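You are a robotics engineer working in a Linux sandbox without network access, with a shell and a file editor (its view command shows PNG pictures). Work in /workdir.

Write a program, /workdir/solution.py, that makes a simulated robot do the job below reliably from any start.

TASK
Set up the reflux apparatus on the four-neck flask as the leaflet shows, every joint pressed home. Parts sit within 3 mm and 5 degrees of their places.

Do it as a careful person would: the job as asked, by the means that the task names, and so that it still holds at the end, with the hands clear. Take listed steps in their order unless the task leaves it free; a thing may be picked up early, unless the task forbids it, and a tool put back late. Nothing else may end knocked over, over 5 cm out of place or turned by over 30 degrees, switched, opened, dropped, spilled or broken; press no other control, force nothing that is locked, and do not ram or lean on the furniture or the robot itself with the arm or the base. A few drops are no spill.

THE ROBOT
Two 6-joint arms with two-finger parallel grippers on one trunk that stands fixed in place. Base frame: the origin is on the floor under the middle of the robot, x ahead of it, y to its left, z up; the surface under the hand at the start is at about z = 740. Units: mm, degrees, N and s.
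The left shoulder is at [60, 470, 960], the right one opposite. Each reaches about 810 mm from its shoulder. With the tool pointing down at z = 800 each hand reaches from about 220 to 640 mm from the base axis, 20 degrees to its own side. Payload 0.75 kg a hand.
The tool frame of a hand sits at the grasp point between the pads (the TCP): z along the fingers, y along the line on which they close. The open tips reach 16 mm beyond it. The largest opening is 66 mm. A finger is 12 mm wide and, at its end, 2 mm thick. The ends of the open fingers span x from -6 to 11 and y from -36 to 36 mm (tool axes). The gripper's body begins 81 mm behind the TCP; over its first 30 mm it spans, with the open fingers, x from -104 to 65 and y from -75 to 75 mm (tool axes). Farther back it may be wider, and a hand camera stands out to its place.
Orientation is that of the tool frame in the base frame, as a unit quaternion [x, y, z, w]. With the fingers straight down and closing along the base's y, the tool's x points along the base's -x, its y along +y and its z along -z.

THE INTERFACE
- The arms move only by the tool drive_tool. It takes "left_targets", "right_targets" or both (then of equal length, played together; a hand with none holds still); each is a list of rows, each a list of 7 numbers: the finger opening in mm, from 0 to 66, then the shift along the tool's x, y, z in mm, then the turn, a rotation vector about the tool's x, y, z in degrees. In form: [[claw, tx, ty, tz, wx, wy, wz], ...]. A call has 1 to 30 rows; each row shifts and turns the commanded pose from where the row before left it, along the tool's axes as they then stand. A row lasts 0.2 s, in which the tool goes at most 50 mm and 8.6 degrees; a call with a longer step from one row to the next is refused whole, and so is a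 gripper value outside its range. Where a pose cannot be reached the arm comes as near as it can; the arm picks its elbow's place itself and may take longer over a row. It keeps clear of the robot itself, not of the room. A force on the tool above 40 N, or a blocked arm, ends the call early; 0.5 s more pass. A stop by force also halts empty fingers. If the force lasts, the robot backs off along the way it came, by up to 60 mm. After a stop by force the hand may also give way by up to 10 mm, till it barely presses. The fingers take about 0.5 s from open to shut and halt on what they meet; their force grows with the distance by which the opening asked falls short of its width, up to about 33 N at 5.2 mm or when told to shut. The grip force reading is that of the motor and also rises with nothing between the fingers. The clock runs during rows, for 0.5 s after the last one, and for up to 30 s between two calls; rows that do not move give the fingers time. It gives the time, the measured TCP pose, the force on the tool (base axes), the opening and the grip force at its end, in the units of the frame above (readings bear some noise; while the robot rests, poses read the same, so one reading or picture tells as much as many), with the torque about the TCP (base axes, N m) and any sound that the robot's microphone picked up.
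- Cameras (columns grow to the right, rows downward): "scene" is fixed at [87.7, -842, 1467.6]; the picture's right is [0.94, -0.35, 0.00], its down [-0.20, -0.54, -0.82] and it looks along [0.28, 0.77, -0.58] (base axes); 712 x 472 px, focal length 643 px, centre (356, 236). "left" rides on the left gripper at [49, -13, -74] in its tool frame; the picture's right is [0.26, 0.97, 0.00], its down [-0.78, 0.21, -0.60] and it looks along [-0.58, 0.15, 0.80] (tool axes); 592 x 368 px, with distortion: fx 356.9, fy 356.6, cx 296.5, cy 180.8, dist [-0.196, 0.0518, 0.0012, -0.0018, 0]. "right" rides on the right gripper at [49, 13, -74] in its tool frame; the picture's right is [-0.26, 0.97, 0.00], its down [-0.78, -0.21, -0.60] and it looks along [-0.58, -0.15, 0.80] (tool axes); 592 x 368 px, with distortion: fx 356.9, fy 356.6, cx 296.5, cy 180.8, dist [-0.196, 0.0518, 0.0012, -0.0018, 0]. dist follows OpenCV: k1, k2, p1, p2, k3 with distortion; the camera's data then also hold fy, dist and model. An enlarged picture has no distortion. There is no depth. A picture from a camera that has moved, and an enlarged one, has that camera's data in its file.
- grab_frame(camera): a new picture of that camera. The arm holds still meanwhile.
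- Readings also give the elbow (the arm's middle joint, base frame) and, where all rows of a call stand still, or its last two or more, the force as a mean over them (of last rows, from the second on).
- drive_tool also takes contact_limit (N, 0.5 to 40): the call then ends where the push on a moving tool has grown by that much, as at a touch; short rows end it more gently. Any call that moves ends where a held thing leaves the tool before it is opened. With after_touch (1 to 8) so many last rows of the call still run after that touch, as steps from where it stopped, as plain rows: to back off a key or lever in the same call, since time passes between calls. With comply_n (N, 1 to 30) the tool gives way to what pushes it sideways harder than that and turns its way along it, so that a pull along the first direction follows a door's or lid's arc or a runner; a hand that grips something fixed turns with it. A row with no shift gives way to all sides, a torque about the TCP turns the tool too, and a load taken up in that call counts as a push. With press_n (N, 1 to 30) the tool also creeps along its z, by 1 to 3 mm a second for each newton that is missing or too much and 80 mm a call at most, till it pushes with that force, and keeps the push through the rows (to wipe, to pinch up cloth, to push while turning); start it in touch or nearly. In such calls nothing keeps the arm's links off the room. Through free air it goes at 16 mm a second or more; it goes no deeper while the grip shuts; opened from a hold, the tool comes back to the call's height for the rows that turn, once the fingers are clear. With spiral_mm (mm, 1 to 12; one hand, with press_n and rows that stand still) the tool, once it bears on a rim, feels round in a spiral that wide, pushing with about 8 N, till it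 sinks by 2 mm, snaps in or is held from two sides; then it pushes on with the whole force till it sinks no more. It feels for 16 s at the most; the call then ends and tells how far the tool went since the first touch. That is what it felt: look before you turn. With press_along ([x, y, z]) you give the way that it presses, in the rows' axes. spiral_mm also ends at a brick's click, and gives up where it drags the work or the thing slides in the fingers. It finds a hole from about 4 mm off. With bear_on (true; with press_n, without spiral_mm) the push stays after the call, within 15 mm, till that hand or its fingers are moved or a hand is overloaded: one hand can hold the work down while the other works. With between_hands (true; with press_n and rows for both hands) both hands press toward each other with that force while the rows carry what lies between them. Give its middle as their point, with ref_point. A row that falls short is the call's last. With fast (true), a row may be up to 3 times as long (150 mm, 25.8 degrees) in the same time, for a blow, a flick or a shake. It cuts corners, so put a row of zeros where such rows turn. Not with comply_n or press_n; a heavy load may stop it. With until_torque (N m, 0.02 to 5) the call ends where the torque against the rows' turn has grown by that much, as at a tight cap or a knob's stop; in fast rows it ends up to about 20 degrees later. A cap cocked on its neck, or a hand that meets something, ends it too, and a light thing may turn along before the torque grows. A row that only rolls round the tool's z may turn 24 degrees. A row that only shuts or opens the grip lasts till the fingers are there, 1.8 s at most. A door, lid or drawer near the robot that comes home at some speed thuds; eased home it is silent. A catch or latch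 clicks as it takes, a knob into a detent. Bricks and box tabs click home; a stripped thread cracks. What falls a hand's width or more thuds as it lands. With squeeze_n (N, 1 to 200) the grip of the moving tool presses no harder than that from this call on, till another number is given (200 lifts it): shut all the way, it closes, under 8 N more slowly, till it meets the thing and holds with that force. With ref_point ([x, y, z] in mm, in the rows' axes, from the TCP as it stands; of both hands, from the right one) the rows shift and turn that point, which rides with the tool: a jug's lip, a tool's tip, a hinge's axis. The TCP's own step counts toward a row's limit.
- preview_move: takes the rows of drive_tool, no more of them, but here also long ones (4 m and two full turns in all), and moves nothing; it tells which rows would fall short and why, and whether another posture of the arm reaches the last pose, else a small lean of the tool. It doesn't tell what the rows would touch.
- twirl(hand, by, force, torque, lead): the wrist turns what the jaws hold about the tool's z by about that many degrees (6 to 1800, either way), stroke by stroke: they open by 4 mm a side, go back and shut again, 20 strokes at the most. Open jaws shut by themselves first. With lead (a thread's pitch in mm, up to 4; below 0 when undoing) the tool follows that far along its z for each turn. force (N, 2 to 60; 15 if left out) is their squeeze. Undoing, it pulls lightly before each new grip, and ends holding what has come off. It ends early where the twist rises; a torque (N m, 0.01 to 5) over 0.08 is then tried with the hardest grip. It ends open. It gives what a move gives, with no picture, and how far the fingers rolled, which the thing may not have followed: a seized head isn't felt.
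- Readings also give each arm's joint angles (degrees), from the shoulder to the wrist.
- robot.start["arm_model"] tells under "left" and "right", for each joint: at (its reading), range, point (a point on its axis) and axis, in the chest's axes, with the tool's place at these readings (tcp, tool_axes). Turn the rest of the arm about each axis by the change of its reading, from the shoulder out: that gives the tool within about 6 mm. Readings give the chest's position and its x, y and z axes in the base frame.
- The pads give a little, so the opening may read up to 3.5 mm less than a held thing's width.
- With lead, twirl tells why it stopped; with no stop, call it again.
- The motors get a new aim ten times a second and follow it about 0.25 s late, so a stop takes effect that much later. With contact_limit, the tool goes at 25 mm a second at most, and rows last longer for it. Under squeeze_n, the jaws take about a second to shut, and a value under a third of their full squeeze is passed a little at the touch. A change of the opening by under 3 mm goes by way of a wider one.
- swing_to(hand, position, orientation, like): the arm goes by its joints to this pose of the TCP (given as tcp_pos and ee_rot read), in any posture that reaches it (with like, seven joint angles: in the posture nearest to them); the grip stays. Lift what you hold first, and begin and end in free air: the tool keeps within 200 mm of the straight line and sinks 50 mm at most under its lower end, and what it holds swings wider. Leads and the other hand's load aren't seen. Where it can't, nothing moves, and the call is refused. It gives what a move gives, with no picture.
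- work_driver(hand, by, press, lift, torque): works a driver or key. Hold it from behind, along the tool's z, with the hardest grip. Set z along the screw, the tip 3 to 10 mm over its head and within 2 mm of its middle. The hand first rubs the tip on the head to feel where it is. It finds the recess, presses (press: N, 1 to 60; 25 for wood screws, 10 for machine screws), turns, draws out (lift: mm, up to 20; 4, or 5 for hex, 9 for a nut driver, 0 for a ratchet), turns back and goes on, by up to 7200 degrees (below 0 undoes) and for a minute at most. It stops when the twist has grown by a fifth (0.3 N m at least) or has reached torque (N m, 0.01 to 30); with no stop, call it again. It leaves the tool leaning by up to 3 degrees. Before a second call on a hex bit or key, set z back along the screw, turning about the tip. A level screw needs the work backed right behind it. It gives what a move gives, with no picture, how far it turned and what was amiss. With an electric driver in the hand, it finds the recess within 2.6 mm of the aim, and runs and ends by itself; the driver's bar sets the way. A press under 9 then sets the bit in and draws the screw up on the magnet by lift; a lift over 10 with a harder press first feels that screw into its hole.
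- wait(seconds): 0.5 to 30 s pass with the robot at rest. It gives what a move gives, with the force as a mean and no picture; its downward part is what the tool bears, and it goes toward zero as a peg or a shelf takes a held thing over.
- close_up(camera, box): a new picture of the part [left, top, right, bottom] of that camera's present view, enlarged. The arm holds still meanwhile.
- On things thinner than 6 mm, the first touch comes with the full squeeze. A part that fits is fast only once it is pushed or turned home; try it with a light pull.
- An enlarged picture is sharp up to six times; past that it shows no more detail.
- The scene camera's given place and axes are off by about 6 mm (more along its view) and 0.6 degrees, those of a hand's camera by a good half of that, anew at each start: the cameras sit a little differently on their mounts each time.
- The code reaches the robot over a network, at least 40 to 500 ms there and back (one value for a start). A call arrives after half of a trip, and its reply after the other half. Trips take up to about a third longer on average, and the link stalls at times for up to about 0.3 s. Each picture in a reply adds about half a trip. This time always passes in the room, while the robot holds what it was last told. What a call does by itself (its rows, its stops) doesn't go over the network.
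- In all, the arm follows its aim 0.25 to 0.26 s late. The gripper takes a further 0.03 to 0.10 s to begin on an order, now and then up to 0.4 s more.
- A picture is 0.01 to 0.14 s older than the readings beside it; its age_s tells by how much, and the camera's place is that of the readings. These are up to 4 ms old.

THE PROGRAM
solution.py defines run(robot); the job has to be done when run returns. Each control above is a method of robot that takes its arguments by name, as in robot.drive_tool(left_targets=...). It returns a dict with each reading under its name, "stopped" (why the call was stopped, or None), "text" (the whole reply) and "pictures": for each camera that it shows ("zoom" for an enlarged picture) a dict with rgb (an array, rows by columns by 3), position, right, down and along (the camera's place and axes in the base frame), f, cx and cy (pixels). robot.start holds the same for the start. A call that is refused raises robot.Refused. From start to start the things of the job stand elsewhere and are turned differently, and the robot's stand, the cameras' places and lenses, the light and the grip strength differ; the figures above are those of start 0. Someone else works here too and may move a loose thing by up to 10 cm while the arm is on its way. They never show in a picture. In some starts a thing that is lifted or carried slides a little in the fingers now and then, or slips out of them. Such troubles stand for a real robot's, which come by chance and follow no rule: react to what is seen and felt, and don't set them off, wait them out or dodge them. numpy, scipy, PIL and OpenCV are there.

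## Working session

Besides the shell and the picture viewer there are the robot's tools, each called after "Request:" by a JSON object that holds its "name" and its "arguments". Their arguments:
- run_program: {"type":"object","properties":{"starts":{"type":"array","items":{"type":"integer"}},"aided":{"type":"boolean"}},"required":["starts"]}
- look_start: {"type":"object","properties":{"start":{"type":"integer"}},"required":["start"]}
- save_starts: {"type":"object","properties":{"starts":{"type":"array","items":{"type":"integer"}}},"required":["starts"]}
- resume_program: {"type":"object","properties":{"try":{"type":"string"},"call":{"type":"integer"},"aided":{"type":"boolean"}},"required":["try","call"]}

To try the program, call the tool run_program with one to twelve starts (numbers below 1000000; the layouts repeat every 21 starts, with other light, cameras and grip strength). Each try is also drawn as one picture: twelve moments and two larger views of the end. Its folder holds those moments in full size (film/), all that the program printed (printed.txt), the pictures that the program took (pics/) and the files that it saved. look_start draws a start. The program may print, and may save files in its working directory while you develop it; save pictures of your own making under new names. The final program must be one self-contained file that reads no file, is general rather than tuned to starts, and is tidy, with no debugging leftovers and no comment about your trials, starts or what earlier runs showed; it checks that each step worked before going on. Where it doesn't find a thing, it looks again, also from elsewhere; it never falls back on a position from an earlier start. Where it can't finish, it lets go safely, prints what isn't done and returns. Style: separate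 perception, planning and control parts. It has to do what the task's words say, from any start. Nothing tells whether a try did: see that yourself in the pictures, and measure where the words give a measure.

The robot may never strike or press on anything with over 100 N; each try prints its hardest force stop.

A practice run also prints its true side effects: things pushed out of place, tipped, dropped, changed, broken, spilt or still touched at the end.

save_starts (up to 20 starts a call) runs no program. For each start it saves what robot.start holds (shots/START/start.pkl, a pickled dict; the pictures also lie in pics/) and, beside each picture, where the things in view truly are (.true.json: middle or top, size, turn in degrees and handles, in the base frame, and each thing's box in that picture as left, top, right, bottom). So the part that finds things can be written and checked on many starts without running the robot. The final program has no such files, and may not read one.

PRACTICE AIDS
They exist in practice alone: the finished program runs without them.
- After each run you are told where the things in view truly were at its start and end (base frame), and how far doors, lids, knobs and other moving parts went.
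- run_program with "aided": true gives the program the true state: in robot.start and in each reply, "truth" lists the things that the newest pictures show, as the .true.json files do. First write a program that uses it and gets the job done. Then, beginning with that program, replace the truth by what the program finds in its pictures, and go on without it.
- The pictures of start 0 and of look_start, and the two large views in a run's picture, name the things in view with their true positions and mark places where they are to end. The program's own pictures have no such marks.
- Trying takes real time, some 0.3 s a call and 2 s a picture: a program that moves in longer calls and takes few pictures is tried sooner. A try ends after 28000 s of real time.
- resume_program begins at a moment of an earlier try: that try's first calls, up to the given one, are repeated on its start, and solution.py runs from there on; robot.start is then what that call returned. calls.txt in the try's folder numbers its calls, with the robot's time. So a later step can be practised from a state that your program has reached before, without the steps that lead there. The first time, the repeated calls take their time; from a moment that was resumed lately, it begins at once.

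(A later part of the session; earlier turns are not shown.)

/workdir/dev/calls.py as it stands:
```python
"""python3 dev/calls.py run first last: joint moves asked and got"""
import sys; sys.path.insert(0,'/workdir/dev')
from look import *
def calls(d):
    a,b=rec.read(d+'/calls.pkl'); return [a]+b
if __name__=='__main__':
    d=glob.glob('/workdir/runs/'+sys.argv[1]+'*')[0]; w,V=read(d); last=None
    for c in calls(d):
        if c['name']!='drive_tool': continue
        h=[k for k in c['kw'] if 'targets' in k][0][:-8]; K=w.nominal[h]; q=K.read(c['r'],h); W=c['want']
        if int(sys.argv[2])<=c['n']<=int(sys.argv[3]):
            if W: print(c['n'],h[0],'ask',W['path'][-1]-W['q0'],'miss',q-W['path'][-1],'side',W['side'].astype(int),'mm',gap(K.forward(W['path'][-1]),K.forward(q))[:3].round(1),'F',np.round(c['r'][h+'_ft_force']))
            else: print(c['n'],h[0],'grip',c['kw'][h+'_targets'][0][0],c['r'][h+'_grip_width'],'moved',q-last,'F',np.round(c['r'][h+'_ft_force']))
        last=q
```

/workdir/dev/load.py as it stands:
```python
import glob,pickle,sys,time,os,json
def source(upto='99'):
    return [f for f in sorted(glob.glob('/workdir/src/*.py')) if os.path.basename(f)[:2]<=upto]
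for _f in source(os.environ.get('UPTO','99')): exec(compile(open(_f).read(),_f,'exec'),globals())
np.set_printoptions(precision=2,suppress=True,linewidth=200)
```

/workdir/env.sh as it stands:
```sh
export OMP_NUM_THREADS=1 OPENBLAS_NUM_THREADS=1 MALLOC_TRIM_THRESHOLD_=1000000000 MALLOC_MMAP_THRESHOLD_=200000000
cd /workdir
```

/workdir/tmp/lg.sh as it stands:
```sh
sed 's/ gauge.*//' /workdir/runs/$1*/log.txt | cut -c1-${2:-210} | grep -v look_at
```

Request:
{"name": "run_program", "arguments": {"starts": [2066,2067,2069,2071,2075,2077,2079,2081,2086,2097], "aided": true}}

```text
start 2066: the program ran to its end; ended at 751 s after 363 calls; force stops 0; side effects: none; picture: runs/032_start2066/film.png
truly, at the start (base frame, mm): red septum middle [313.0, -222.0, 761.0], turned 22.0 degrees; thermometer adapter middle [483.0, -264.0, 769.0], turned 41.0 degrees; dropping funnel middle [372.0, 120.0, 830.0], turned -140.0 degrees; bulb condenser middle [311.0, 69.0, 850.0], turned 96.0 degrees; yellow thermometer middle [434.0, 63.0, 861.0], turned -77.0 degrees; green stopper middle [444.0, -211.0, 774.0], turned 167.0 degrees; drying tube middle [459.0, -68.0, 783.0], turned -23.0 degrees; glassware holder middle [434.0, 63.0, 782.0], turned -77.0 degrees; scrap tray middle [315.0, 295.0, 754.0], turned -90.0 degrees; glassware holder middle [380.0, -350.0, 759.0], turned -90.0 degrees; clogged cartridge middle [470.0, 280.0, 770.0], turned -90.0 degrees; leaflet middle [642.0, -245.0, 873.0], turned -88.0 degrees
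truly, at the end (base frame, mm): red septum middle [353.0, -150.0, 880.0], turned 52.0 degrees; thermometer adapter middle [400.0, -200.0, 887.0], turned 19.0 degrees; dropping funnel middle [397.0, -72.0, 942.0], turned -89.0 degrees; bulb condenser middle [410.0, -150.0, 961.0], turned -89.0 degrees; yellow thermometer middle [400.0, -198.0, 882.0], turned -97.0 degrees; green stopper middle [400.0, -32.0, 1019.0], turned 131.0 degrees; drying tube middle [400.0, -150.0, 1072.0], turned -36.0 degrees; filter base middle [410.0, 530.0, 817.0], turned -90.0 degrees; clamp knob middle [300.0, 430.0, 754.0], turned -90.0 degrees; filter hood middle [450.0, 390.0, 784.0], turned -90.0 degrees; pressure plate middle [300.0, 640.0, 751.0], turned -90.0 degrees; scrap tray middle [315.0, 295.0, 754.0], turned -90.0 degrees; leaflet middle [639.0, 530.0, 873.0], turned -90.0 degrees; clogged cartridge middle [470.0, 280.0, 770.0], turned -90.0 degrees; glassware holder middle [380.0, -350.0, 759.0], turned -90.0 degrees
The adapter is home.
The septum is home.
Going over it again: things near the condenser may have moved.
The condenser is home.
The funnel is home.
The drying tube is home.
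The stopper is home.
The thermometer is home.
The apparatus is set up.

start 2067: the program ran to its end; ended at 642 s after 351 calls; force stops 0; side effects: none; picture: runs/032_start2067/film.png
truly, at the start (base frame, mm): red septum middle [352.0, 18.0, 761.0], turned 93.0 degrees; thermometer adapter middle [398.0, -134.0, 785.0], turned -31.0 degrees; dropping funnel middle [585.0, 300.0, 830.0], turned -76.0 degrees; bulb condenser middle [332.0, -62.0, 834.0], turned 137.0 degrees; yellow thermometer middle [528.0, 244.0, 861.0], turned -95.0 degrees; green stopper middle [445.0, 88.0, 762.0], turned 79.0 degrees; drying tube middle [419.0, -276.0, 783.0], turned 129.0 degrees; pressure plate middle [350.0, 790.0, 751.0], turned -90.0 degrees; glassware holder middle [438.0, -164.0, 759.0], turned -92.0 degrees; filter base middle [460.0, 680.0, 817.0], turned -90.0 degrees; clamp knob middle [350.0, 580.0, 754.0], turned -90.0 degrees
truly, at the end (base frame, mm): red septum middle [403.0, 0.0, 880.0], turned 71.0 degrees; thermometer adapter middle [450.0, -50.0, 887.0], turned -42.0 degrees; dropping funnel middle [446.0, 79.0, 942.0], turned -90.0 degrees; bulb condenser middle [460.0, 0.0, 961.0], turned -90.0 degrees; yellow thermometer middle [450.0, -48.0, 882.0], turned -149.0 degrees; green stopper middle [450.0, 118.0, 1019.0], turned 107.0 degrees; drying tube middle [450.0, 0.0, 1072.0], turned 115.0 degrees; liner lid middle [375.0, -640.0, 747.0], turned -90.0 degrees; white liner middle [465.0, -640.0, 785.0], turned -90.0 degrees; red gasket middle [350.0, -760.0, 769.0], turned -90.0 degrees; scrap tray middle [365.0, 445.0, 754.0], turned -90.0 degrees; parts board middle [415.0, -760.0, 755.0], turned -90.0 degrees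; reactor head middle [460.0, -760.0, 781.0], turned -90.0 degrees
The adapter is home.
The septum is home.
The condenser is home.
The funnel is home.
The drying tube is home.
The stopper is home.
The thermometer is home.
The apparatus is set up.

start 2069: the program ran to its end; ended at 622 s after 347 calls; force stops 0; side effects: none; picture: runs/032_start2069/film.png
truly, at the start (base frame, mm): red septum middle [319.0, -197.0, 761.0], turned -96.0 degrees; thermometer adapter middle [296.0, -390.0, 751.0], turned -2.0 degrees; dropping funnel middle [317.0, -10.0, 830.0], turned 106.0 degrees; bulb condenser middle [591.0, 161.0, 834.0], turned -108.0 degrees; drying tube middle [360.0, -124.0, 783.0], turned -145.0 degrees; pressure plate middle [350.0, 690.0, 751.0], turned -90.0 degrees; filter base middle [460.0, 580.0, 817.0], turned -90.0 degrees; clamp knob middle [350.0, 480.0, 754.0], turned -90.0 degrees; glassware holder middle [388.0, -314.0, 759.0], turned -92.0 degrees; filter hood middle [500.0, 440.0, 784.0], turned -90.0 degrees; leaflet middle [689.0, 580.0, 873.0], turned -90.0 degrees; leaflet middle [674.0, -158.0, 873.0], turned -91.0 degrees; glassware holder middle [394.0, 126.0, 782.0], turned -106.0 degrees; scrap tray middle [365.0, 345.0, 754.0], turned -90.0 degrees
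truly, at the end (base frame, mm): red septum middle [403.0, -100.0, 880.0], turned -71.0 degrees; thermometer adapter middle [450.0, -150.0, 887.0], turned 165.0 degrees; dropping funnel middle [446.0, -22.0, 942.0], turned -90.0 degrees; bulb condenser middle [460.0, -100.0, 961.0], turned -89.0 degrees; yellow thermometer middle [450.0, -148.0, 882.0], turned -157.0 degrees; green stopper middle [450.0, 18.0, 1019.0], turned 133.0 degrees; drying tube middle [450.0, -100.0, 1072.0], turned -109.0 degrees; clamp knob middle [350.0, 480.0, 754.0], turned -90.0 degrees; filter base middle [460.0, 580.0, 817.0], turned -90.0 degrees; filter hood middle [500.0, 440.0, 784.0], turned -90.0 degrees; scrap tray middle [365.0, 345.0, 754.0], turned -90.0 degrees; pressure plate middle [350.0, 690.0, 751.0], turned -90.0 degrees; clogged cartridge middle [520.0, 330.0, 770.0], turned -90.0 degrees; glassware holder middle [388.0, -314.0, 759.0], turned -92.0 degrees; leaflet middle [689.0, 580.0, 873.0], turned -90.0 degrees
The adapter is home.
The septum is home.
The condenser is home.
The funnel is home.
The drying tube is home.
The stopper is home.
The thermometer is home.
The apparatus is set up.

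start 2071: the program ran to its end; ended at 763 s after 403 calls; force stops 0; side effects: none; picture: runs/032_start2071/film.png
truly, at the start (base frame, mm): red septum middle [281.0, -120.0, 761.0], turned -165.0 degrees; thermometer adapter middle [466.0, -129.0, 781.0], turned 148.0 degrees; dropping funnel middle [395.0, 86.0, 830.0], turned 147.0 degrees; bulb condenser middle [512.0, 148.0, 834.0], turned -148.0 degrees; green stopper middle [277.0, -370.0, 762.0], turned -85.0 degrees; drying tube middle [511.0, -301.0, 754.0], turned 145.0 degrees; filter base middle [410.0, 580.0, 817.0], turned -90.0 degrees; pressure plate middle [300.0, 690.0, 751.0], turned -90.0 degrees; glassware holder middle [373.0, -238.0, 759.0], turned -104.0 degrees; clamp knob middle [300.0, 480.0, 754.0], turned -90.0 degrees; leaflet middle [639.0, -182.0, 873.0], turned -91.0 degrees; filter hood middle [450.0, 440.0, 784.0], turned -90.0 degrees; leaflet middle [639.0, 580.0, 873.0], turned -90.0 degrees
truly, at the end (base frame, mm): red septum middle [353.0, -100.0, 880.0], turned -140.0 degrees; thermometer adapter middle [400.0, -150.0, 887.0], turned 167.0 degrees; dropping funnel middle [397.0, -22.0, 942.0], turned -89.0 degrees; bulb condenser middle [410.0, -100.0, 961.0], turned -91.0 degrees; yellow thermometer middle [400.0, -148.0, 882.0], turned -162.0 degrees; green stopper middle [400.0, 18.0, 1019.0], turned -126.0 degrees; drying tube middle [400.0, -100.0, 1072.0], turned -98.0 degrees; clamp knob middle [300.0, 480.0, 754.0], turned -90.0 degrees; filter hood middle [450.0, 440.0, 784.0], turned -90.0 degrees; filter base middle [410.0, 580.0, 817.0], turned -90.0 degrees; scrap tray middle [315.0, 345.0, 754.0], turned -90.0 degrees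; white liner middle [415.0, -740.0, 785.0], turned -90.0 degrees; clogged cartridge middle [470.0, 330.0, 770.0], turned -90.0 degrees; liner lid middle [325.0, -740.0, 747.0], turned -90.0 degrees; leaflet middle [639.0, 580.0, 873.0], turned -90.0 degrees; glassware holder middle [373.0, -238.0, 759.0], turned -104.0 degrees
The adapter is home.
The septum is home.
The condenser faces the wrong way.
The condenser is home.
The funnel is home.
The drying tube is home.
The stopper is home.
The thermometer is home.
The apparatus is set up.

start 2075: the program ran to its end; ended at 586 s after 342 calls; force stops 0; side effects: none; picture: runs/032_start2075/film.png
truly, at the start (base frame, mm): red septum middle [393.0, -264.0, 777.0], turned 178.0 degrees; thermometer adapter middle [295.0, -176.0, 769.0], turned -73.0 degrees; dropping funnel middle [288.0, 163.0, 846.0], turned -63.0 degrees; bulb condenser middle [492.0, 227.0, 834.0], turned 46.0 degrees; yellow thermometer middle [398.0, 142.0, 861.0], turned -81.0 degrees; green stopper middle [487.0, -316.0, 762.0], turned -78.0 degrees; drying tube middle [549.0, -181.0, 799.0], turned -27.0 degrees; glassware holder middle [398.0, 142.0, 782.0], turned -81.0 degrees; glassware holder middle [443.0, -221.0, 759.0], turned -90.0 degrees; scrap tray middle [365.0, 395.0, 754.0], turned -90.0 degrees
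truly, at the end (base frame, mm): red septum middle [403.0, -50.0, 880.0], turned -141.0 degrees; thermometer adapter middle [450.0, -100.0, 887.0], turned -104.0 degrees; dropping funnel middle [447.0, 28.0, 942.0], turned -87.0 degrees; bulb condenser middle [460.0, -50.0, 961.0], turned -89.0 degrees; yellow thermometer middle [450.0, -98.0, 882.0], turned -149.0 degrees; green stopper middle [450.0, 68.0, 1019.0], turned -26.0 degrees; drying tube middle [450.0, -50.0, 1072.0], turned -20.0 degrees; clamp knob middle [350.0, 530.0, 754.0], turned -90.0 degrees; filter hood middle [500.0, 490.0, 784.0], turned -90.0 degrees; scrap tray middle [365.0, 395.0, 754.0], turned -90.0 degrees; filter base middle [460.0, 630.0, 817.0], turned -90.0 degrees; clogged cartridge middle [520.0, 380.0, 770.0], turned -90.0 degrees; pressure plate middle [350.0, 740.0, 751.0], turned -90.0 degrees
The adapter is home.
The septum is home.
The condenser is home.
The funnel is home.
The drying tube is home.
The stopper is home.
The thermometer is home.
The apparatus is set up.

start 2077: the program ran to its end; ended at 766 s after 412 calls; force stops 0; side effects: none; picture: runs/032_start2077/film.png
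truly, at the start (base frame, mm): red septum middle [302.0, 41.0, 761.0], turned 87.0 degrees; thermometer adapter middle [298.0, -132.0, 785.0], turned -48.0 degrees; dropping funnel middle [581.0, 263.0, 830.0], turned 46.0 degrees; bulb condenser middle [361.0, -7.0, 846.0], turned -113.0 degrees; yellow thermometer middle [446.0, 249.0, 861.0], turned -104.0 degrees; green stopper middle [380.0, -239.0, 778.0], turned -48.0 degrees; drying tube middle [400.0, -108.0, 753.0], turned -25.0 degrees; glassware holder middle [446.0, 249.0, 782.0], turned -104.0 degrees; glassware holder middle [362.0, -193.0, 759.0], turned -118.0 degrees; clogged cartridge middle [470.0, 480.0, 770.0], turned -90.0 degrees; leaflet middle [622.0, -57.0, 873.0], turned -90.0 degrees; scrap tray middle [315.0, 495.0, 754.0], turned -90.0 degrees
truly, at the end (base frame, mm): red septum middle [353.0, 50.0, 880.0], turned 61.0 degrees; thermometer adapter middle [400.0, 0.0, 887.0], turned -83.0 degrees; dropping funnel middle [397.0, 128.0, 942.0], turned -89.0 degrees; bulb condenser middle [411.0, 50.0, 961.0], turned -90.0 degrees; yellow thermometer middle [400.0, 2.0, 882.0], turned -109.0 degrees; green stopper middle [400.0, 168.0, 1019.0], turned 6.0 degrees; drying tube middle [400.0, 50.0, 1072.0], turned -65.0 degrees; scrap tray middle [315.0, 495.0, 754.0], turned -90.0 degrees; filter hood middle [450.0, 590.0, 784.0], turned -90.0 degrees; clamp knob middle [300.0, 630.0, 754.0], turned -90.0 degrees; clogged cartridge middle [470.0, 480.0, 770.0], turned -90.0 degrees; filter base middle [410.0, 730.0, 817.0], turned -90.0 degrees; glassware holder middle [362.0, -193.0, 759.0], turned -118.0 degrees; glassware holder middle [446.0, 249.0, 782.0], turned -104.0 degrees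; pressure plate middle [300.0, 840.0, 751.0], turned -90.0 degrees
The adapter is home.
The septum is home.
The condenser is home.
Going over it again: things near the funnel may have moved.
The funnel is home.
The drying tube is home.
The stopper is home.
The thermometer is home.
The apparatus is set up.

start 2079: the program ran to its end; ended at 605 s after 346 calls; force stops 0; side effects: none; picture: runs/032_start2079/film.png
truly, at the start (base frame, mm): red septum middle [283.0, -95.0, 761.0], turned -60.0 degrees; thermometer adapter middle [430.0, -278.0, 769.0], turned -40.0 degrees; dropping funnel middle [452.0, 132.0, 830.0], turned -7.0 degrees; bulb condenser middle [316.0, 131.0, 834.0], turned 168.0 degrees; yellow thermometer middle [359.0, 70.0, 861.0], turned -89.0 degrees; green stopper middle [324.0, -160.0, 762.0], turned -53.0 degrees; drying tube middle [501.0, -217.0, 795.0], turned -82.0 degrees; pressure plate middle [300.0, 640.0, 751.0], turned -90.0 degrees; glassware holder middle [380.0, -350.0, 759.0], turned -90.0 degrees; filter base middle [410.0, 530.0, 817.0], turned -90.0 degrees; leaflet middle [637.0, -281.0, 873.0], turned -91.0 degrees; leaflet middle [639.0, 530.0, 873.0], turned -90.0 degrees; clamp knob middle [300.0, 430.0, 754.0], turned -90.0 degrees; filter hood middle [450.0, 390.0, 784.0], turned -90.0 degrees; glassware holder middle [359.0, 70.0, 782.0], turned -89.0 degrees
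truly, at the end (base frame, mm): red septum middle [353.0, -150.0, 880.0], turned -42.0 degrees; thermometer adapter middle [400.0, -200.0, 887.0], turned -36.0 degrees; dropping funnel middle [397.0, -72.0, 942.0], turned -90.0 degrees; bulb condenser middle [410.0, -150.0, 961.0], turned -91.0 degrees; yellow thermometer middle [400.0, -198.0, 882.0], turned -126.0 degrees; green stopper middle [400.0, -32.0, 1019.0], turned -53.0 degrees; drying tube middle [400.0, -150.0, 1072.0], turned -89.0 degrees; filter base middle [410.0, 530.0, 817.0], turned -90.0 degrees; clamp knob middle [300.0, 430.0, 754.0], turned -90.0 degrees; filter hood middle [450.0, 390.0, 784.0], turned -90.0 degrees; pressure plate middle [300.0, 640.0, 751.0], turned -90.0 degrees; scrap tray middle [315.0, 295.0, 754.0], turned -90.0 degrees; leaflet middle [639.0, 530.0, 873.0], turned -90.0 degrees; clogged cartridge middle [470.0, 280.0, 770.0], turned -90.0 degrees; glassware holder middle [380.0, -350.0, 759.0], turned -90.0 degrees
The adapter is home.
The septum is home.
The condenser is home.
The funnel is home.
The drying tube is home.
The stopper is home.
The thermometer is home.
The apparatus is set up.

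start 2081: the program ran to its end; ended at 539 s after 285 calls; force stops 1, the hardest at 40 N; side effects: none; picture: runs/032_start2081/film.png
truly, at the start (base frame, mm): red septum middle [370.0, -130.0, 761.0], turned 121.0 degrees; thermometer adapter middle [563.0, -371.0, 751.0], turned -168.0 degrees; dropping funnel middle [431.0, -189.0, 830.0], turned -78.0 degrees; bulb condenser middle [616.0, 137.0, 834.0], turned 127.0 degrees; yellow thermometer middle [476.0, 132.0, 861.0], turned -65.0 degrees; drying tube middle [294.0, -335.0, 783.0], turned -18.0 degrees; filter base middle [460.0, 580.0, 817.0], turned -90.0 degrees; pressure plate middle [350.0, 690.0, 751.0], turned -90.0 degrees; clamp knob middle [350.0, 480.0, 754.0], turned -90.0 degrees; filter hood middle [500.0, 440.0, 784.0], turned -90.0 degrees; leaflet middle [689.0, 580.0, 873.0], turned -90.0 degrees; scrap tray middle [365.0, 345.0, 754.0], turned -90.0 degrees; clogged cartridge middle [520.0, 330.0, 770.0], turned -90.0 degrees; glassware holder middle [440.0, -312.0, 759.0], turned -77.0 degrees
truly, at the end (base frame, mm): red septum middle [370.0, -130.0, 761.0], turned 121.0 degrees; thermometer adapter middle [409.0, 101.0, 785.0], turned -36.0 degrees; dropping funnel middle [430.0, -189.0, 831.0], turned -78.0 degrees; bulb condenser middle [616.0, 137.0, 834.0], turned 127.0 degrees; yellow thermometer middle [476.0, 132.0, 861.0], turned -65.0 degrees; green stopper middle [504.0, -181.0, 762.0], turned 63.0 degrees; drying tube middle [294.0, -335.0, 783.0], turned -18.0 degrees; clamp knob middle [350.0, 480.0, 754.0], turned -90.0 degrees; filter base middle [460.0, 580.0, 817.0], turned -90.0 degrees; glassware holder middle [440.0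, -312.0, 759.0], turned -77.0 degrees; liner lid middle [375.0, -740.0, 747.0], turned -90.0 degrees; white liner middle [465.0, -740.0, 785.0], turned -90.0 degrees; filter hood middle [500.0, 440.0, 784.0], turned -90.0 degrees
Going over it again: the right arm was stopped: stopped in row 1 (right hand): the force on the tool passed its limit at 40 N (the readings are from after the stop); the commanded pose is now the measured one.
Going over it again: the views of the adapter do not agree.
Going over it again: the adapter caught on its way in.
Going over it again: the adapter caught on its way in.
Going over it again: the adapter caught on its way in.
Going over it again: the adapter caught on its way in.
Going over it again: the adapter caught on its way in.
Going over it again: the adapter caught on its way in.
Going over it again: the adapter caught on its way in.
Going over it again: the adapter caught on its way in.
Going over it again: the adapter caught on its way in.
Going over it again: the views of the adapter do not agree.
Going over it again: the adapter sits otherwise in the fingers than it did.
Not done: the adapter is not home, the septum is not home, the condenser is not home, the funnel is not home, the drying tube is not home, the stopper is not home, the thermometer is not home.

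start 2086: the program ran to its end; ended at 835 s after 423 calls; force stops 0; side effects: none; picture: runs/032_start2086/film.png
truly, at the start (base frame, mm): red septum middle [303.0, -124.0, 761.0], turned -141.0 degrees; thermometer adapter middle [413.0, -297.0, 769.0], turned 180.0 degrees; dropping funnel middle [613.0, -163.0, 818.0], turned 178.0 degrees; bulb condenser middle [545.0, -121.0, 770.0], turned 140.0 degrees; yellow thermometer middle [435.0, 37.0, 861.0], turned -91.0 degrees; green stopper middle [370.0, -308.0, 762.0], turned -23.0 degrees; drying tube middle [613.0, -69.0, 783.0], turned 36.0 degrees; glassware holder middle [435.0, 37.0, 782.0], turned -91.0 degrees; glassware holder middle [430.0, -400.0, 759.0], turned -90.0 degrees; scrap tray middle [365.0, 245.0, 754.0], turned -90.0 degrees; clogged cartridge middle [520.0, 230.0, 770.0], turned -90.0 degrees; leaflet middle [691.0, -315.0, 873.0], turned -91.0 degrees
truly, at the end (base frame, mm): red septum middle [403.0, -200.0, 880.0], turned -126.0 degrees; thermometer adapter middle [450.0, -250.0, 887.0], turned 154.0 degrees; dropping funnel middle [446.0, -122.0, 942.0], turned -90.0 degrees; bulb condenser middle [460.0, -200.0, 961.0], turned -88.0 degrees; yellow thermometer middle [450.0, -248.0, 882.0], turned -128.0 degrees; green stopper middle [450.0, -82.0, 1019.0], turned 9.0 degrees; drying tube middle [450.0, -200.0, 1072.0], turned 44.0 degrees; pressure plate middle [350.0, 590.0, 751.0], turned -90.0 degrees; clamp knob middle [350.0, 380.0, 754.0], turned -90.0 degrees; filter base middle [460.0, 480.0, 817.0], turned -90.0 degrees; filter hood middle [500.0, 340.0, 784.0], turned -90.0 degrees; scrap tray middle [365.0, 245.0, 754.0],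 turned -90.0 degrees; leaflet middle [689.0, 480.0, 873.0], turned -90.0 degrees
The adapter is home.
The septum is home.
The condenser is home.
The funnel is home.
The drying tube is home.
The stopper is home.
The thermometer is home.
The apparatus is set up.

start 2097: the program ran to its end; ended at 688 s after 395 calls; force stops 0; side effects: none; picture: runs/032_start2097/film.png
truly, at the start (base frame, mm): red septum middle [521.0, -248.0, 762.0], turned 50.0 degrees; thermometer adapter middle [343.0, -125.0, 769.0], turned 49.0 degrees; dropping funnel middle [401.0, 271.0, 846.0], turned -74.0 degrees; bulb condenser middle [503.0, -177.0, 775.0], turned -101.0 degrees; yellow thermometer middle [441.0, 225.0, 861.0], turned -109.0 degrees; green stopper middle [376.0, -31.0, 762.0], turned -118.0 degrees; drying tube middle [393.0, 86.0, 783.0], turned -131.0 degrees; glassware holder middle [390.0, -235.0, 759.0], turned -82.0 degrees; glassware holder middle [441.0, 225.0, 782.0], turned -109.0 degrees
truly, at the end (base frame, mm): red septum middle [403.0, 0.0, 880.0], turned 94.0 degrees; thermometer adapter middle [450.0, -50.0, 887.0], turned 28.0 degrees; dropping funnel middle [446.0, 79.0, 942.0], turned -89.0 degrees; bulb condenser middle [460.0, 0.0, 961.0], turned -90.0 degrees; yellow thermometer middle [450.0, -48.0, 882.0], turned -168.0 degrees; green stopper middle [450.0, 118.0, 1019.0], turned -87.0 degrees; drying tube middle [450.0, 0.0, 1072.0], turned 179.0 degrees; clamp knob middle [350.0, 580.0, 754.0], turned -90.0 degrees; scrap tray middle [365.0, 445.0, 754.0], turned -90.0 degrees; filter hood middle [500.0, 540.0, 784.0], turned -90.0 degrees; filter base middle [460.0, 680.0, 817.0], turned -90.0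 degrees; clogged cartridge middle [520.0, 430.0, 770.0], turned -90.0 degrees; pressure plate middle [350.0, 790.0, 751.0], turned -90.0 degrees; glassware holder middle [390.0, -235.0, 759.0], turned -82.0 degrees; glassware holder middle [441.0, 225.0, 782.0], turned -109.0 degrees
The adapter is home.
Going over it again: things near the septum may have moved.
The septum is home.
The condenser is home.
The funnel is home.
The drying tube is home.
The stopper is home.
The thermometer is home.
The apparatus is set up.
```

```bash
cd /workdir && . ./env.sh; tmp/lg.sh 032_start2081 250 | sed -n 1,75p; grep -c ok tmp/dry.log; grep -A1 FAIL tmp/dry.log | cut -c1-900
```

```text
   0    0   0  survey
  23   47   4   take_stock v8,9,10,11,12,13
  23   47  14    lacks [] sept[0, 0, 0] adap[-2, 0, 3] funn[0, 0, 0] cond[0, 0, 1] ther[0, 1, -1] dryi[0, 0, 0] stop[0, 0, 1]
  23   47  14   find adapter,septum,condenser,funnel,drying tube,stopper,thermometer,holder,rack,leaflet v8,9,10,11,12,13
  31   77  24    sept[0, 0, 0] adap[0, 0, -1] funn[0, 0, 0] cond[0, 0, 0] ther[0, 1, -1] dryi[0, 0, 0] stop[0, 0, 1]
  31   77  24   sept[0, 0, 0] adap[0, 0, -1] funn[0, 0, 0] cond[0, 0, 0] ther[0, 1, -1] dryi[0, 0, 0] stop[0, 0, 1]
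  35   84  26   over v19,20,21
  35   84  30   in_the_way None
  35   84  32  pick adapter <r h52 a-70 o37 m13.5 stan [558, -339, 749] q[1, 40, 95, 36, 34, -129]>
  38   98  33     track adapter True v22 3/3/0 118:0.84; adap[0, 0, -1]
  40  101  33     track adapter True v23 3/3/0 115:0.85; adap[0, 0, 0]
  53  115  33    # drive_tool stopped in row 1 (right hand): the force on the tool passed its limit at 40 N (the readings are from after the stop); the commanded pose is now the measured one []
  56  120  33    !! the right arm was stopped: stopped in row 1 (right hand): the force on the tool passed its limit at 40 N (the readings are from after the stop); the commanded pose is now the measured one
  60  125  35   find adapter v24,25,26
  66  137  37    adap[0, 0, -1]
  66  137  37   over v24,25,26
  66  137  38  pick adapter <r h19 a100 o30 m17.3 stan [559, -333, 749] q[19, 44, 82, -20, 49, 113]>
  69  145  39     track adapter True v30 3/1/1 111:0.86; adap[0, 0, 0]
  71  148  39     track adapter True v31 3/0/0 96:0.82; adap[0, 0, 1]
  77  155  39    close [-10.5   4.3  18. ] [-10.6   4.3  18.2] [-11.9   6.8  17.7]
  77  155  39    width 17.2 of 17.4
  80  157  39    track adapter True v32,33 3/0/0 56:0.80; 0/0/0 15:0.78; adap[1, -1, -1]
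  80  157  42  hand_over adapter <r h18 a99 o31 m8.4 stan [312, 18, 1112] q[47, 26, 55, 42, 85, 113]> <l h50 a90 o37 m8.2 stan [312, 18, 1112] q[-42, 32, 102, -137, 91, -16]>
  84  168  43    track adapter True v34,35 3/0/0 55:0.81; 3/0/1 84:0.77; adap[1, -1, -1]
  88  178  44     track adapter True v36 1/0/0 38:0.90; adap[0, 0, -1]
  90  180  44     track adapter True v37 2/0/0 71:0.90; adap[0, 0, 0]
  94  186  44    close [11.1  3.  50.5] [11.1  2.7 51. ] [11.   4.  51.3]
  94  186  44    width 22.8 of 24.0
  99  190  45    track adapter True v38,39 2/0/0 64:0.83; 3/0/0 101:0.76; adap[1, -1, -1]
  99  190  45  put adapter <l h50 a91 o50 m6.4 stan [452, -134, 861] q[-51, 52, 56, -72, 23, 81]>
 104  205  45     track adapter True v40,41 2/0/0 58:0.84; 0/0/0 0:0.50; adap[1, 1, -2]
 107  212  47     track adapter True v40,41,42 2/0/0 57:0.82; 0/0/0 0:0.50; 3/0/0 95:0.57; adap[2, -2, -2]
 109  218  48     track adapter False v40,41,42,43 2/0/0 64:0.56; 0/0/0 0:0.50; 3/0/0 75:0.31; 0/0/0 25:0.55; adap[1, 1, -5]
 109  218  48    !! the views of the adapter do not agree
 109  218  48  put adapter <l h50 a91 o49 m6.7 stan [452, -134, 861] q[-51, 52, 56, -72, 23, 81]>
 114  230  49     track adapter True v44,45 2/0/0 58:0.80; 0/0/0 0:0.50; adap[1, 0, -3]
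 116  236  52     track adapter True v44,45,46 2/0/0 60:0.86; 0/0/0 0:0.50; 2/0/0 68:0.53; adap[2, 2, -4]
 119  248  55     track adapter True v44,45,46,47 2/0/0 57:0.86; 0/0/0 0:0.50; 3/0/0 73:0.80; 3/0/1 94:0.75; adap[0, 0, 0]
 119  248  55    aim sd 0.64 change [ 0.4  1.  -3.2  0.1  0.1  0.1]
 125  256  55   !! the adapter caught on its way in
 125  256  55  descend 38:-1.6/0.2 33:1.6/0.6 30:4.1/1.2 28:4.4/5.5 25:7.4/3.3 F [-7.  8.  1.] [-3.  0.  0.]
 125  256  55  put adapter <l h47 a90 o49 m5.7 stan [452, -134, 861] q[-51, 52, 56, -73, 23, 81]>
 130  265  56     track adapter True v48,49 2/0/0 58:0.87; 0/0/0 0:0.50; adap[1, -1, 0]
 132  270  57     track adapter True v48,49,50 2/0/0 57:0.79; 0/0/0 0:0.50; 3/0/1 69:0.75; adap[0, 0, 0]
 134  274  59     track adapter True v48,49,50,51 2/0/0 57:0.84; 0/0/0 0:0.50; 3/0/1 69:0.75; 3/0/0 80:0.73; adap[1, 0, 0]
 134  274  59    aim sd 0.56 change [-0.   0.2  0.2  0.3  0.2  0.1]
 140  282  59   !! the adapter caught on its way in
 140  282  59  descend 38:-2.8/1.0 33:1.6/1.1 30:3.0/2.6 28:5.1/2.1 25:7.2/2.1 F [-6.  8.  1.] [ 0. -2.  0.]
 140  282  59  put adapter <l h47 a90 o49 m5.9 stan [452, -134, 861] q[-51, 52, 56, -71, 23, 80]>
 145  290  60     track adapter True v52,53 2/0/0 58:0.85; 0/0/0 0:0.50; adap[1, -2, 0]
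 147  295  61     track adapter True v52,53,54 2/0/0 57:0.79; 0/0/0 0:0.50; 3/0/0 90:0.77; adap[0, 0, 0]
 149  298  62     track adapter True v52,53,54,55 2/0/0 57:0.83; 0/0/0 0:0.50; 3/0/0 88:0.75; 2/0/0 68:0.75; adap[0, 0, 0]
 149  298  62    aim sd 0.64 change [ 0.  -0.1 -0.  -0.2 -0.  -0. ]
 155  305  62   !! the adapter caught on its way in
 155  305  62  descend 38:-3.3/0.8 33:1.2/0.7 30:3.8/1.2 28:5.6/1.7 25:6.9/4.1 F [-6.  7.  0.] [-0. -2.  2.]
 155  305  62  put adapter <l h47 a90 o49 m5.8 stan [452, -134, 861] q[-51, 52, 56, -72, 23, 80]>
 159  311  63     track adapter True v56,57 2/0/0 58:0.80; 0/0/0 0:0.50; adap[0, -1, 0]
 161  316  64     track adapter True v56,57,58 2/0/0 58:0.81; 0/0/0 0:0.50; 2/0/0 64:0.80; adap[1, 0, 0]
 163  320  64     track adapter True v56,57,58,59 2/0/0 58:0.82; 0/0/0 0:0.50; 2/0/0 65:0.80; 3/0/0 92:0.77; adap[1, 0, 0]
 163  320  64    aim sd 0.69 change [-0.1  0.3 -0.1  0.   0.1  0. ]
 169  327  64   !! the adapter caught on its way in
 169  327  64  descend 38:-2.9/0.6 33:1.3/0.7 30:3.3/2.8 28:5.9/2.1 25:7.1/2.9 F [-6.  8.  1.] [-0.  1. -2.]
 169  327  64  put adapter <l h47 a90 o49 m6.0 stan [452, -134, 861] q[-51, 52, 56, -72, 23, 80]>
 173  333  65     track adapter True v60,61 2/0/0 58:0.81; 0/0/0 0:0.50; adap[1, -1, 0]
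 175  338  66     track adapter True v60,61,62 2/0/0 58:0.82; 0/0/0 0:0.50; 2/0/0 39:0.83; adap[1, 0, 0]
 177  341  67     track adapter True v60,61,62,63 2/0/0 58:0.81; 0/0/0 0:0.50; 2/0/0 39:0.83; 3/0/0 86:0.70; adap[1, 1, 0]
 177  341  67    aim sd 0.71 change [ 0.1 -0.2  0.1 -0.1  0.   0. ]
 183  348  67   !! the adapter caught on its way in
 183  348  67  descend 38:-3.3/0.5 33:1.1/0.5 30:3.6/1.0 28:4.5/4.6 25:7.1/2.9 F [-5.  8. -0.] [ 1.  3. -1.]
 183  348  67  put adapter <l h47 a90 o49 m5.9 stan [452, -134, 861] q[-51, 52, 56, -72, 23, 80]>
 187  354  68     track adapter True v64,65 2/0/0 58:0.86; 0/0/0 0:0.50; adap[1, -1, 0]
 189  358  68     track adapter True v64,65,66 2/0/0 58:0.80; 0/0/0 0:0.50; 3/0/0 89:0.84; adap[0, 0, 0]
 191  362  70     track adapter True v64,65,66,67 2/0/0 57:0.82; 0/0/0 0:0.50; 3/0/0 89:0.67; 2/0/0 68:0.66; adap[1, 0, 0]
 191  362  70    aim sd 0.70 change [-0.1  0.1  0.3  0.7  0.1  0.1]
 198  371  70   !! the adapter caught on its way in
51
42 FAIL 73s [400.  50.] ho-43,250 ra-54,-196 ad102,-192L se68,20U12 co-125,-15U fu105,104U dr69,154U st95,-92U th-43,250U16 
     adap r h47 a70 o50 m17.5 | !! no hand gets at the septum | !! no hand gets at the septum | !! no hand gets at the septum | !! no hand gets at the septum | !! no hand gets at the septum | !! no hand gets at the septum | !! no hand gets at the septum | !! no hand gets at the septum | !! no hand gets at the septum | !! no hand gets at the septum | !! no hand gets at the septum
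--
53 FAIL 96s [ 450. -200.] ho-41,228 ra4,-163 ad-114,208U16 se-151,19L co-86,-36U fu94,250U dr137,199U st-27,-262U th-41,228U16 
     adap r h46 a20 o50 m19.3 | sept r h40 a-40 o51 m15.3 | cond r h98 a-55 o60 m19.2 | funn l h166 a-40 o49 m18.3 | dryi r h59 a70 o53 m15.2 | !! the right arm finds no free way | dryi r h59 a70 o53 m12.7 | !! the right arm finds no free way | dryi r h59 a70 o53 m10.2 | !! the right arm finds no free way | dryi r h59 a70 o53 m7.7 | !! the right arm finds no free way | dryi r h59 a70 o53 m5.2 | !! the right arm finds no free way | dryi r h59 a70 o53 m2.7 | !! the right arm finds no free way | dryi r h59 a70 o53 m0.2 | !! the right arm finds no free way | dryi r h59 a70 o53 m-2.3 | !! the right arm finds no free way | dryi r h59 a70 o53 m-4.8 | !! the right arm finds no free way | dryi r h59 a70 o53 m-7.3 | !! the right arm finds no free way | dryi r h59 a70 o53 m-9.8 | REST rack [  88. -169.] 1 True
```

```bash
cd /workdir && . ./env.sh && python3 dev/calls.py 032_start2081 41 56 | cut -c1-220; python3 dev/look.py 032_start2081 23 24 48 49 50 51
```

```text
41 r ask [ 1.78  5.59 -2.54  2.08 -3.07 -1.2 ] miss [-0.02 -0.11  0.14  0.11 -0.19 -0.03] side [ 1  1 -1  1 -1 -1] mm [ 0.1 -0.3  0.4] F [-5. -1.  2.]
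42 r ask [ 0.24  0.87 -0.54  0.18 -0.2  -0.14] miss [-0.04  0.12 -0.34 -0.37  0.43  0.36] side [ 1  1 -1  1 -1 -1] mm [ 0.4 -0.2  0.1] F [-6.  0.  5.]
43 r ask [ 0.17  0.38  0.    0.43 -0.54 -0.34] miss [-0.22 -0.36  0.08  0.04  0.42 -0.55] side [ 1  1 -1  1 -1 -1] mm [-0.3 -1.1  2.7] F [-10.  -2.  12.]
44 r ask [ 0.22  0.33  0.    0.07 -0.53  0.44] miss [-0.27 -0.28 -0.07  0.13  0.59 -0.31] side [ 1  1  0  1 -1 -1] mm [ 0.2 -1.2  2.8] F [-8. -5. 15.]
45 r ask [ 0.27  0.31  0.   -0.23 -0.49  0.39] miss [-0.27 -0.32  0.03  0.22  0.45 -0.31] side [ 1  1  0  1 -1  1] mm [ 0.  -1.3  2.7] F [-10.  -3.  16.]
46 r ask [ 0.27  0.3   0.   -0.17 -0.5   0.27] miss [-0.2  -0.31 -0.01 -0.08  0.35  0.14] side [ 1  1  0 -1 -1  1] mm [ 0.2 -1.3  2.6] F [-11.  -4.  19.]
47 r ask [ 0.2   0.31  0.    0.07 -0.35 -0.13] miss [-0.2  -0.3  -0.03 -0.08  0.36  0.14] side [ 1  1  0 -1 -1  1] mm [ 0.3 -1.3  2.6] F [-13.  -4.  20.]
48 r ask [ 0.2   0.31  0.    0.05 -0.32 -0.11] miss [-0.2  -0.33  0.12  0.19  0.11 -0.15] side [ 1  1  0  1 -1 -1] mm [ 0.4 -1.3  2.5] F [-15.  -6.  22.]
49 r ask [ 0.21  0.29  0.   -0.04 -0.27  0.  ] miss [-0.13 -0.31 -0.01 -0.22  0.17  0.27] side [ 1  1  0  1 -1 -1] mm [ 0.6 -1.2  2.5] F [-15.  -4.  25.]
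50 r ask [ 0.13  0.31  0.    0.21 -0.16 -0.26] miss [-0.13 -0.3  -0.03 -0.23  0.18  0.28] side [ 1  1  0 -1 -1  0] mm [ 0.7 -1.2  2.5] F [-16.  -5.  27.]
51 r ask [ 0.13  0.31  0.    0.19 -0.14 -0.24] miss [-0.14 -0.3   0.04  0.04  0.05  0.19] side [ 1  1  0  1 -1 -1] mm [ 0.9 -1.1  2.5] F [-17.  -5.  29.]
52 r ask [ 0.14  0.29  0.    0.01 -0.1  -0.23] miss [-0.1  -0.26 -0.06 -0.26  0.15  0.41] side [ 1  1  0  1 -1 -1] mm [ 0.8 -1.1  2.3] F [-20.  -6.  31.]
53 r grip 0.0 32.9 moved [ 0.09  0.23 -0.44 -0.04 -0.12 -0.38] F [ 4.  1. -0.]
54 r grip 0.0 22.4 moved [ 0.05 -0.29  0.1   0.09  0.2   0.12] F [ 4.  1. -3.]
55 r grip 37.0 37.5 moved [-0.09 -0.03 -0.04  0.34  0.05 -0.34] F [ 4.  1. -3.]
56 r ask [-2.08 -6.77  3.22 -2.61  3.76  1.5 ] miss [-0.14 -0.78 -0.2  -0.11  0.61  0.13] side [0 0 0 0 0 0] mm [ 1.5 -0.5  7.4] F [ 6.  0. -3.]
```

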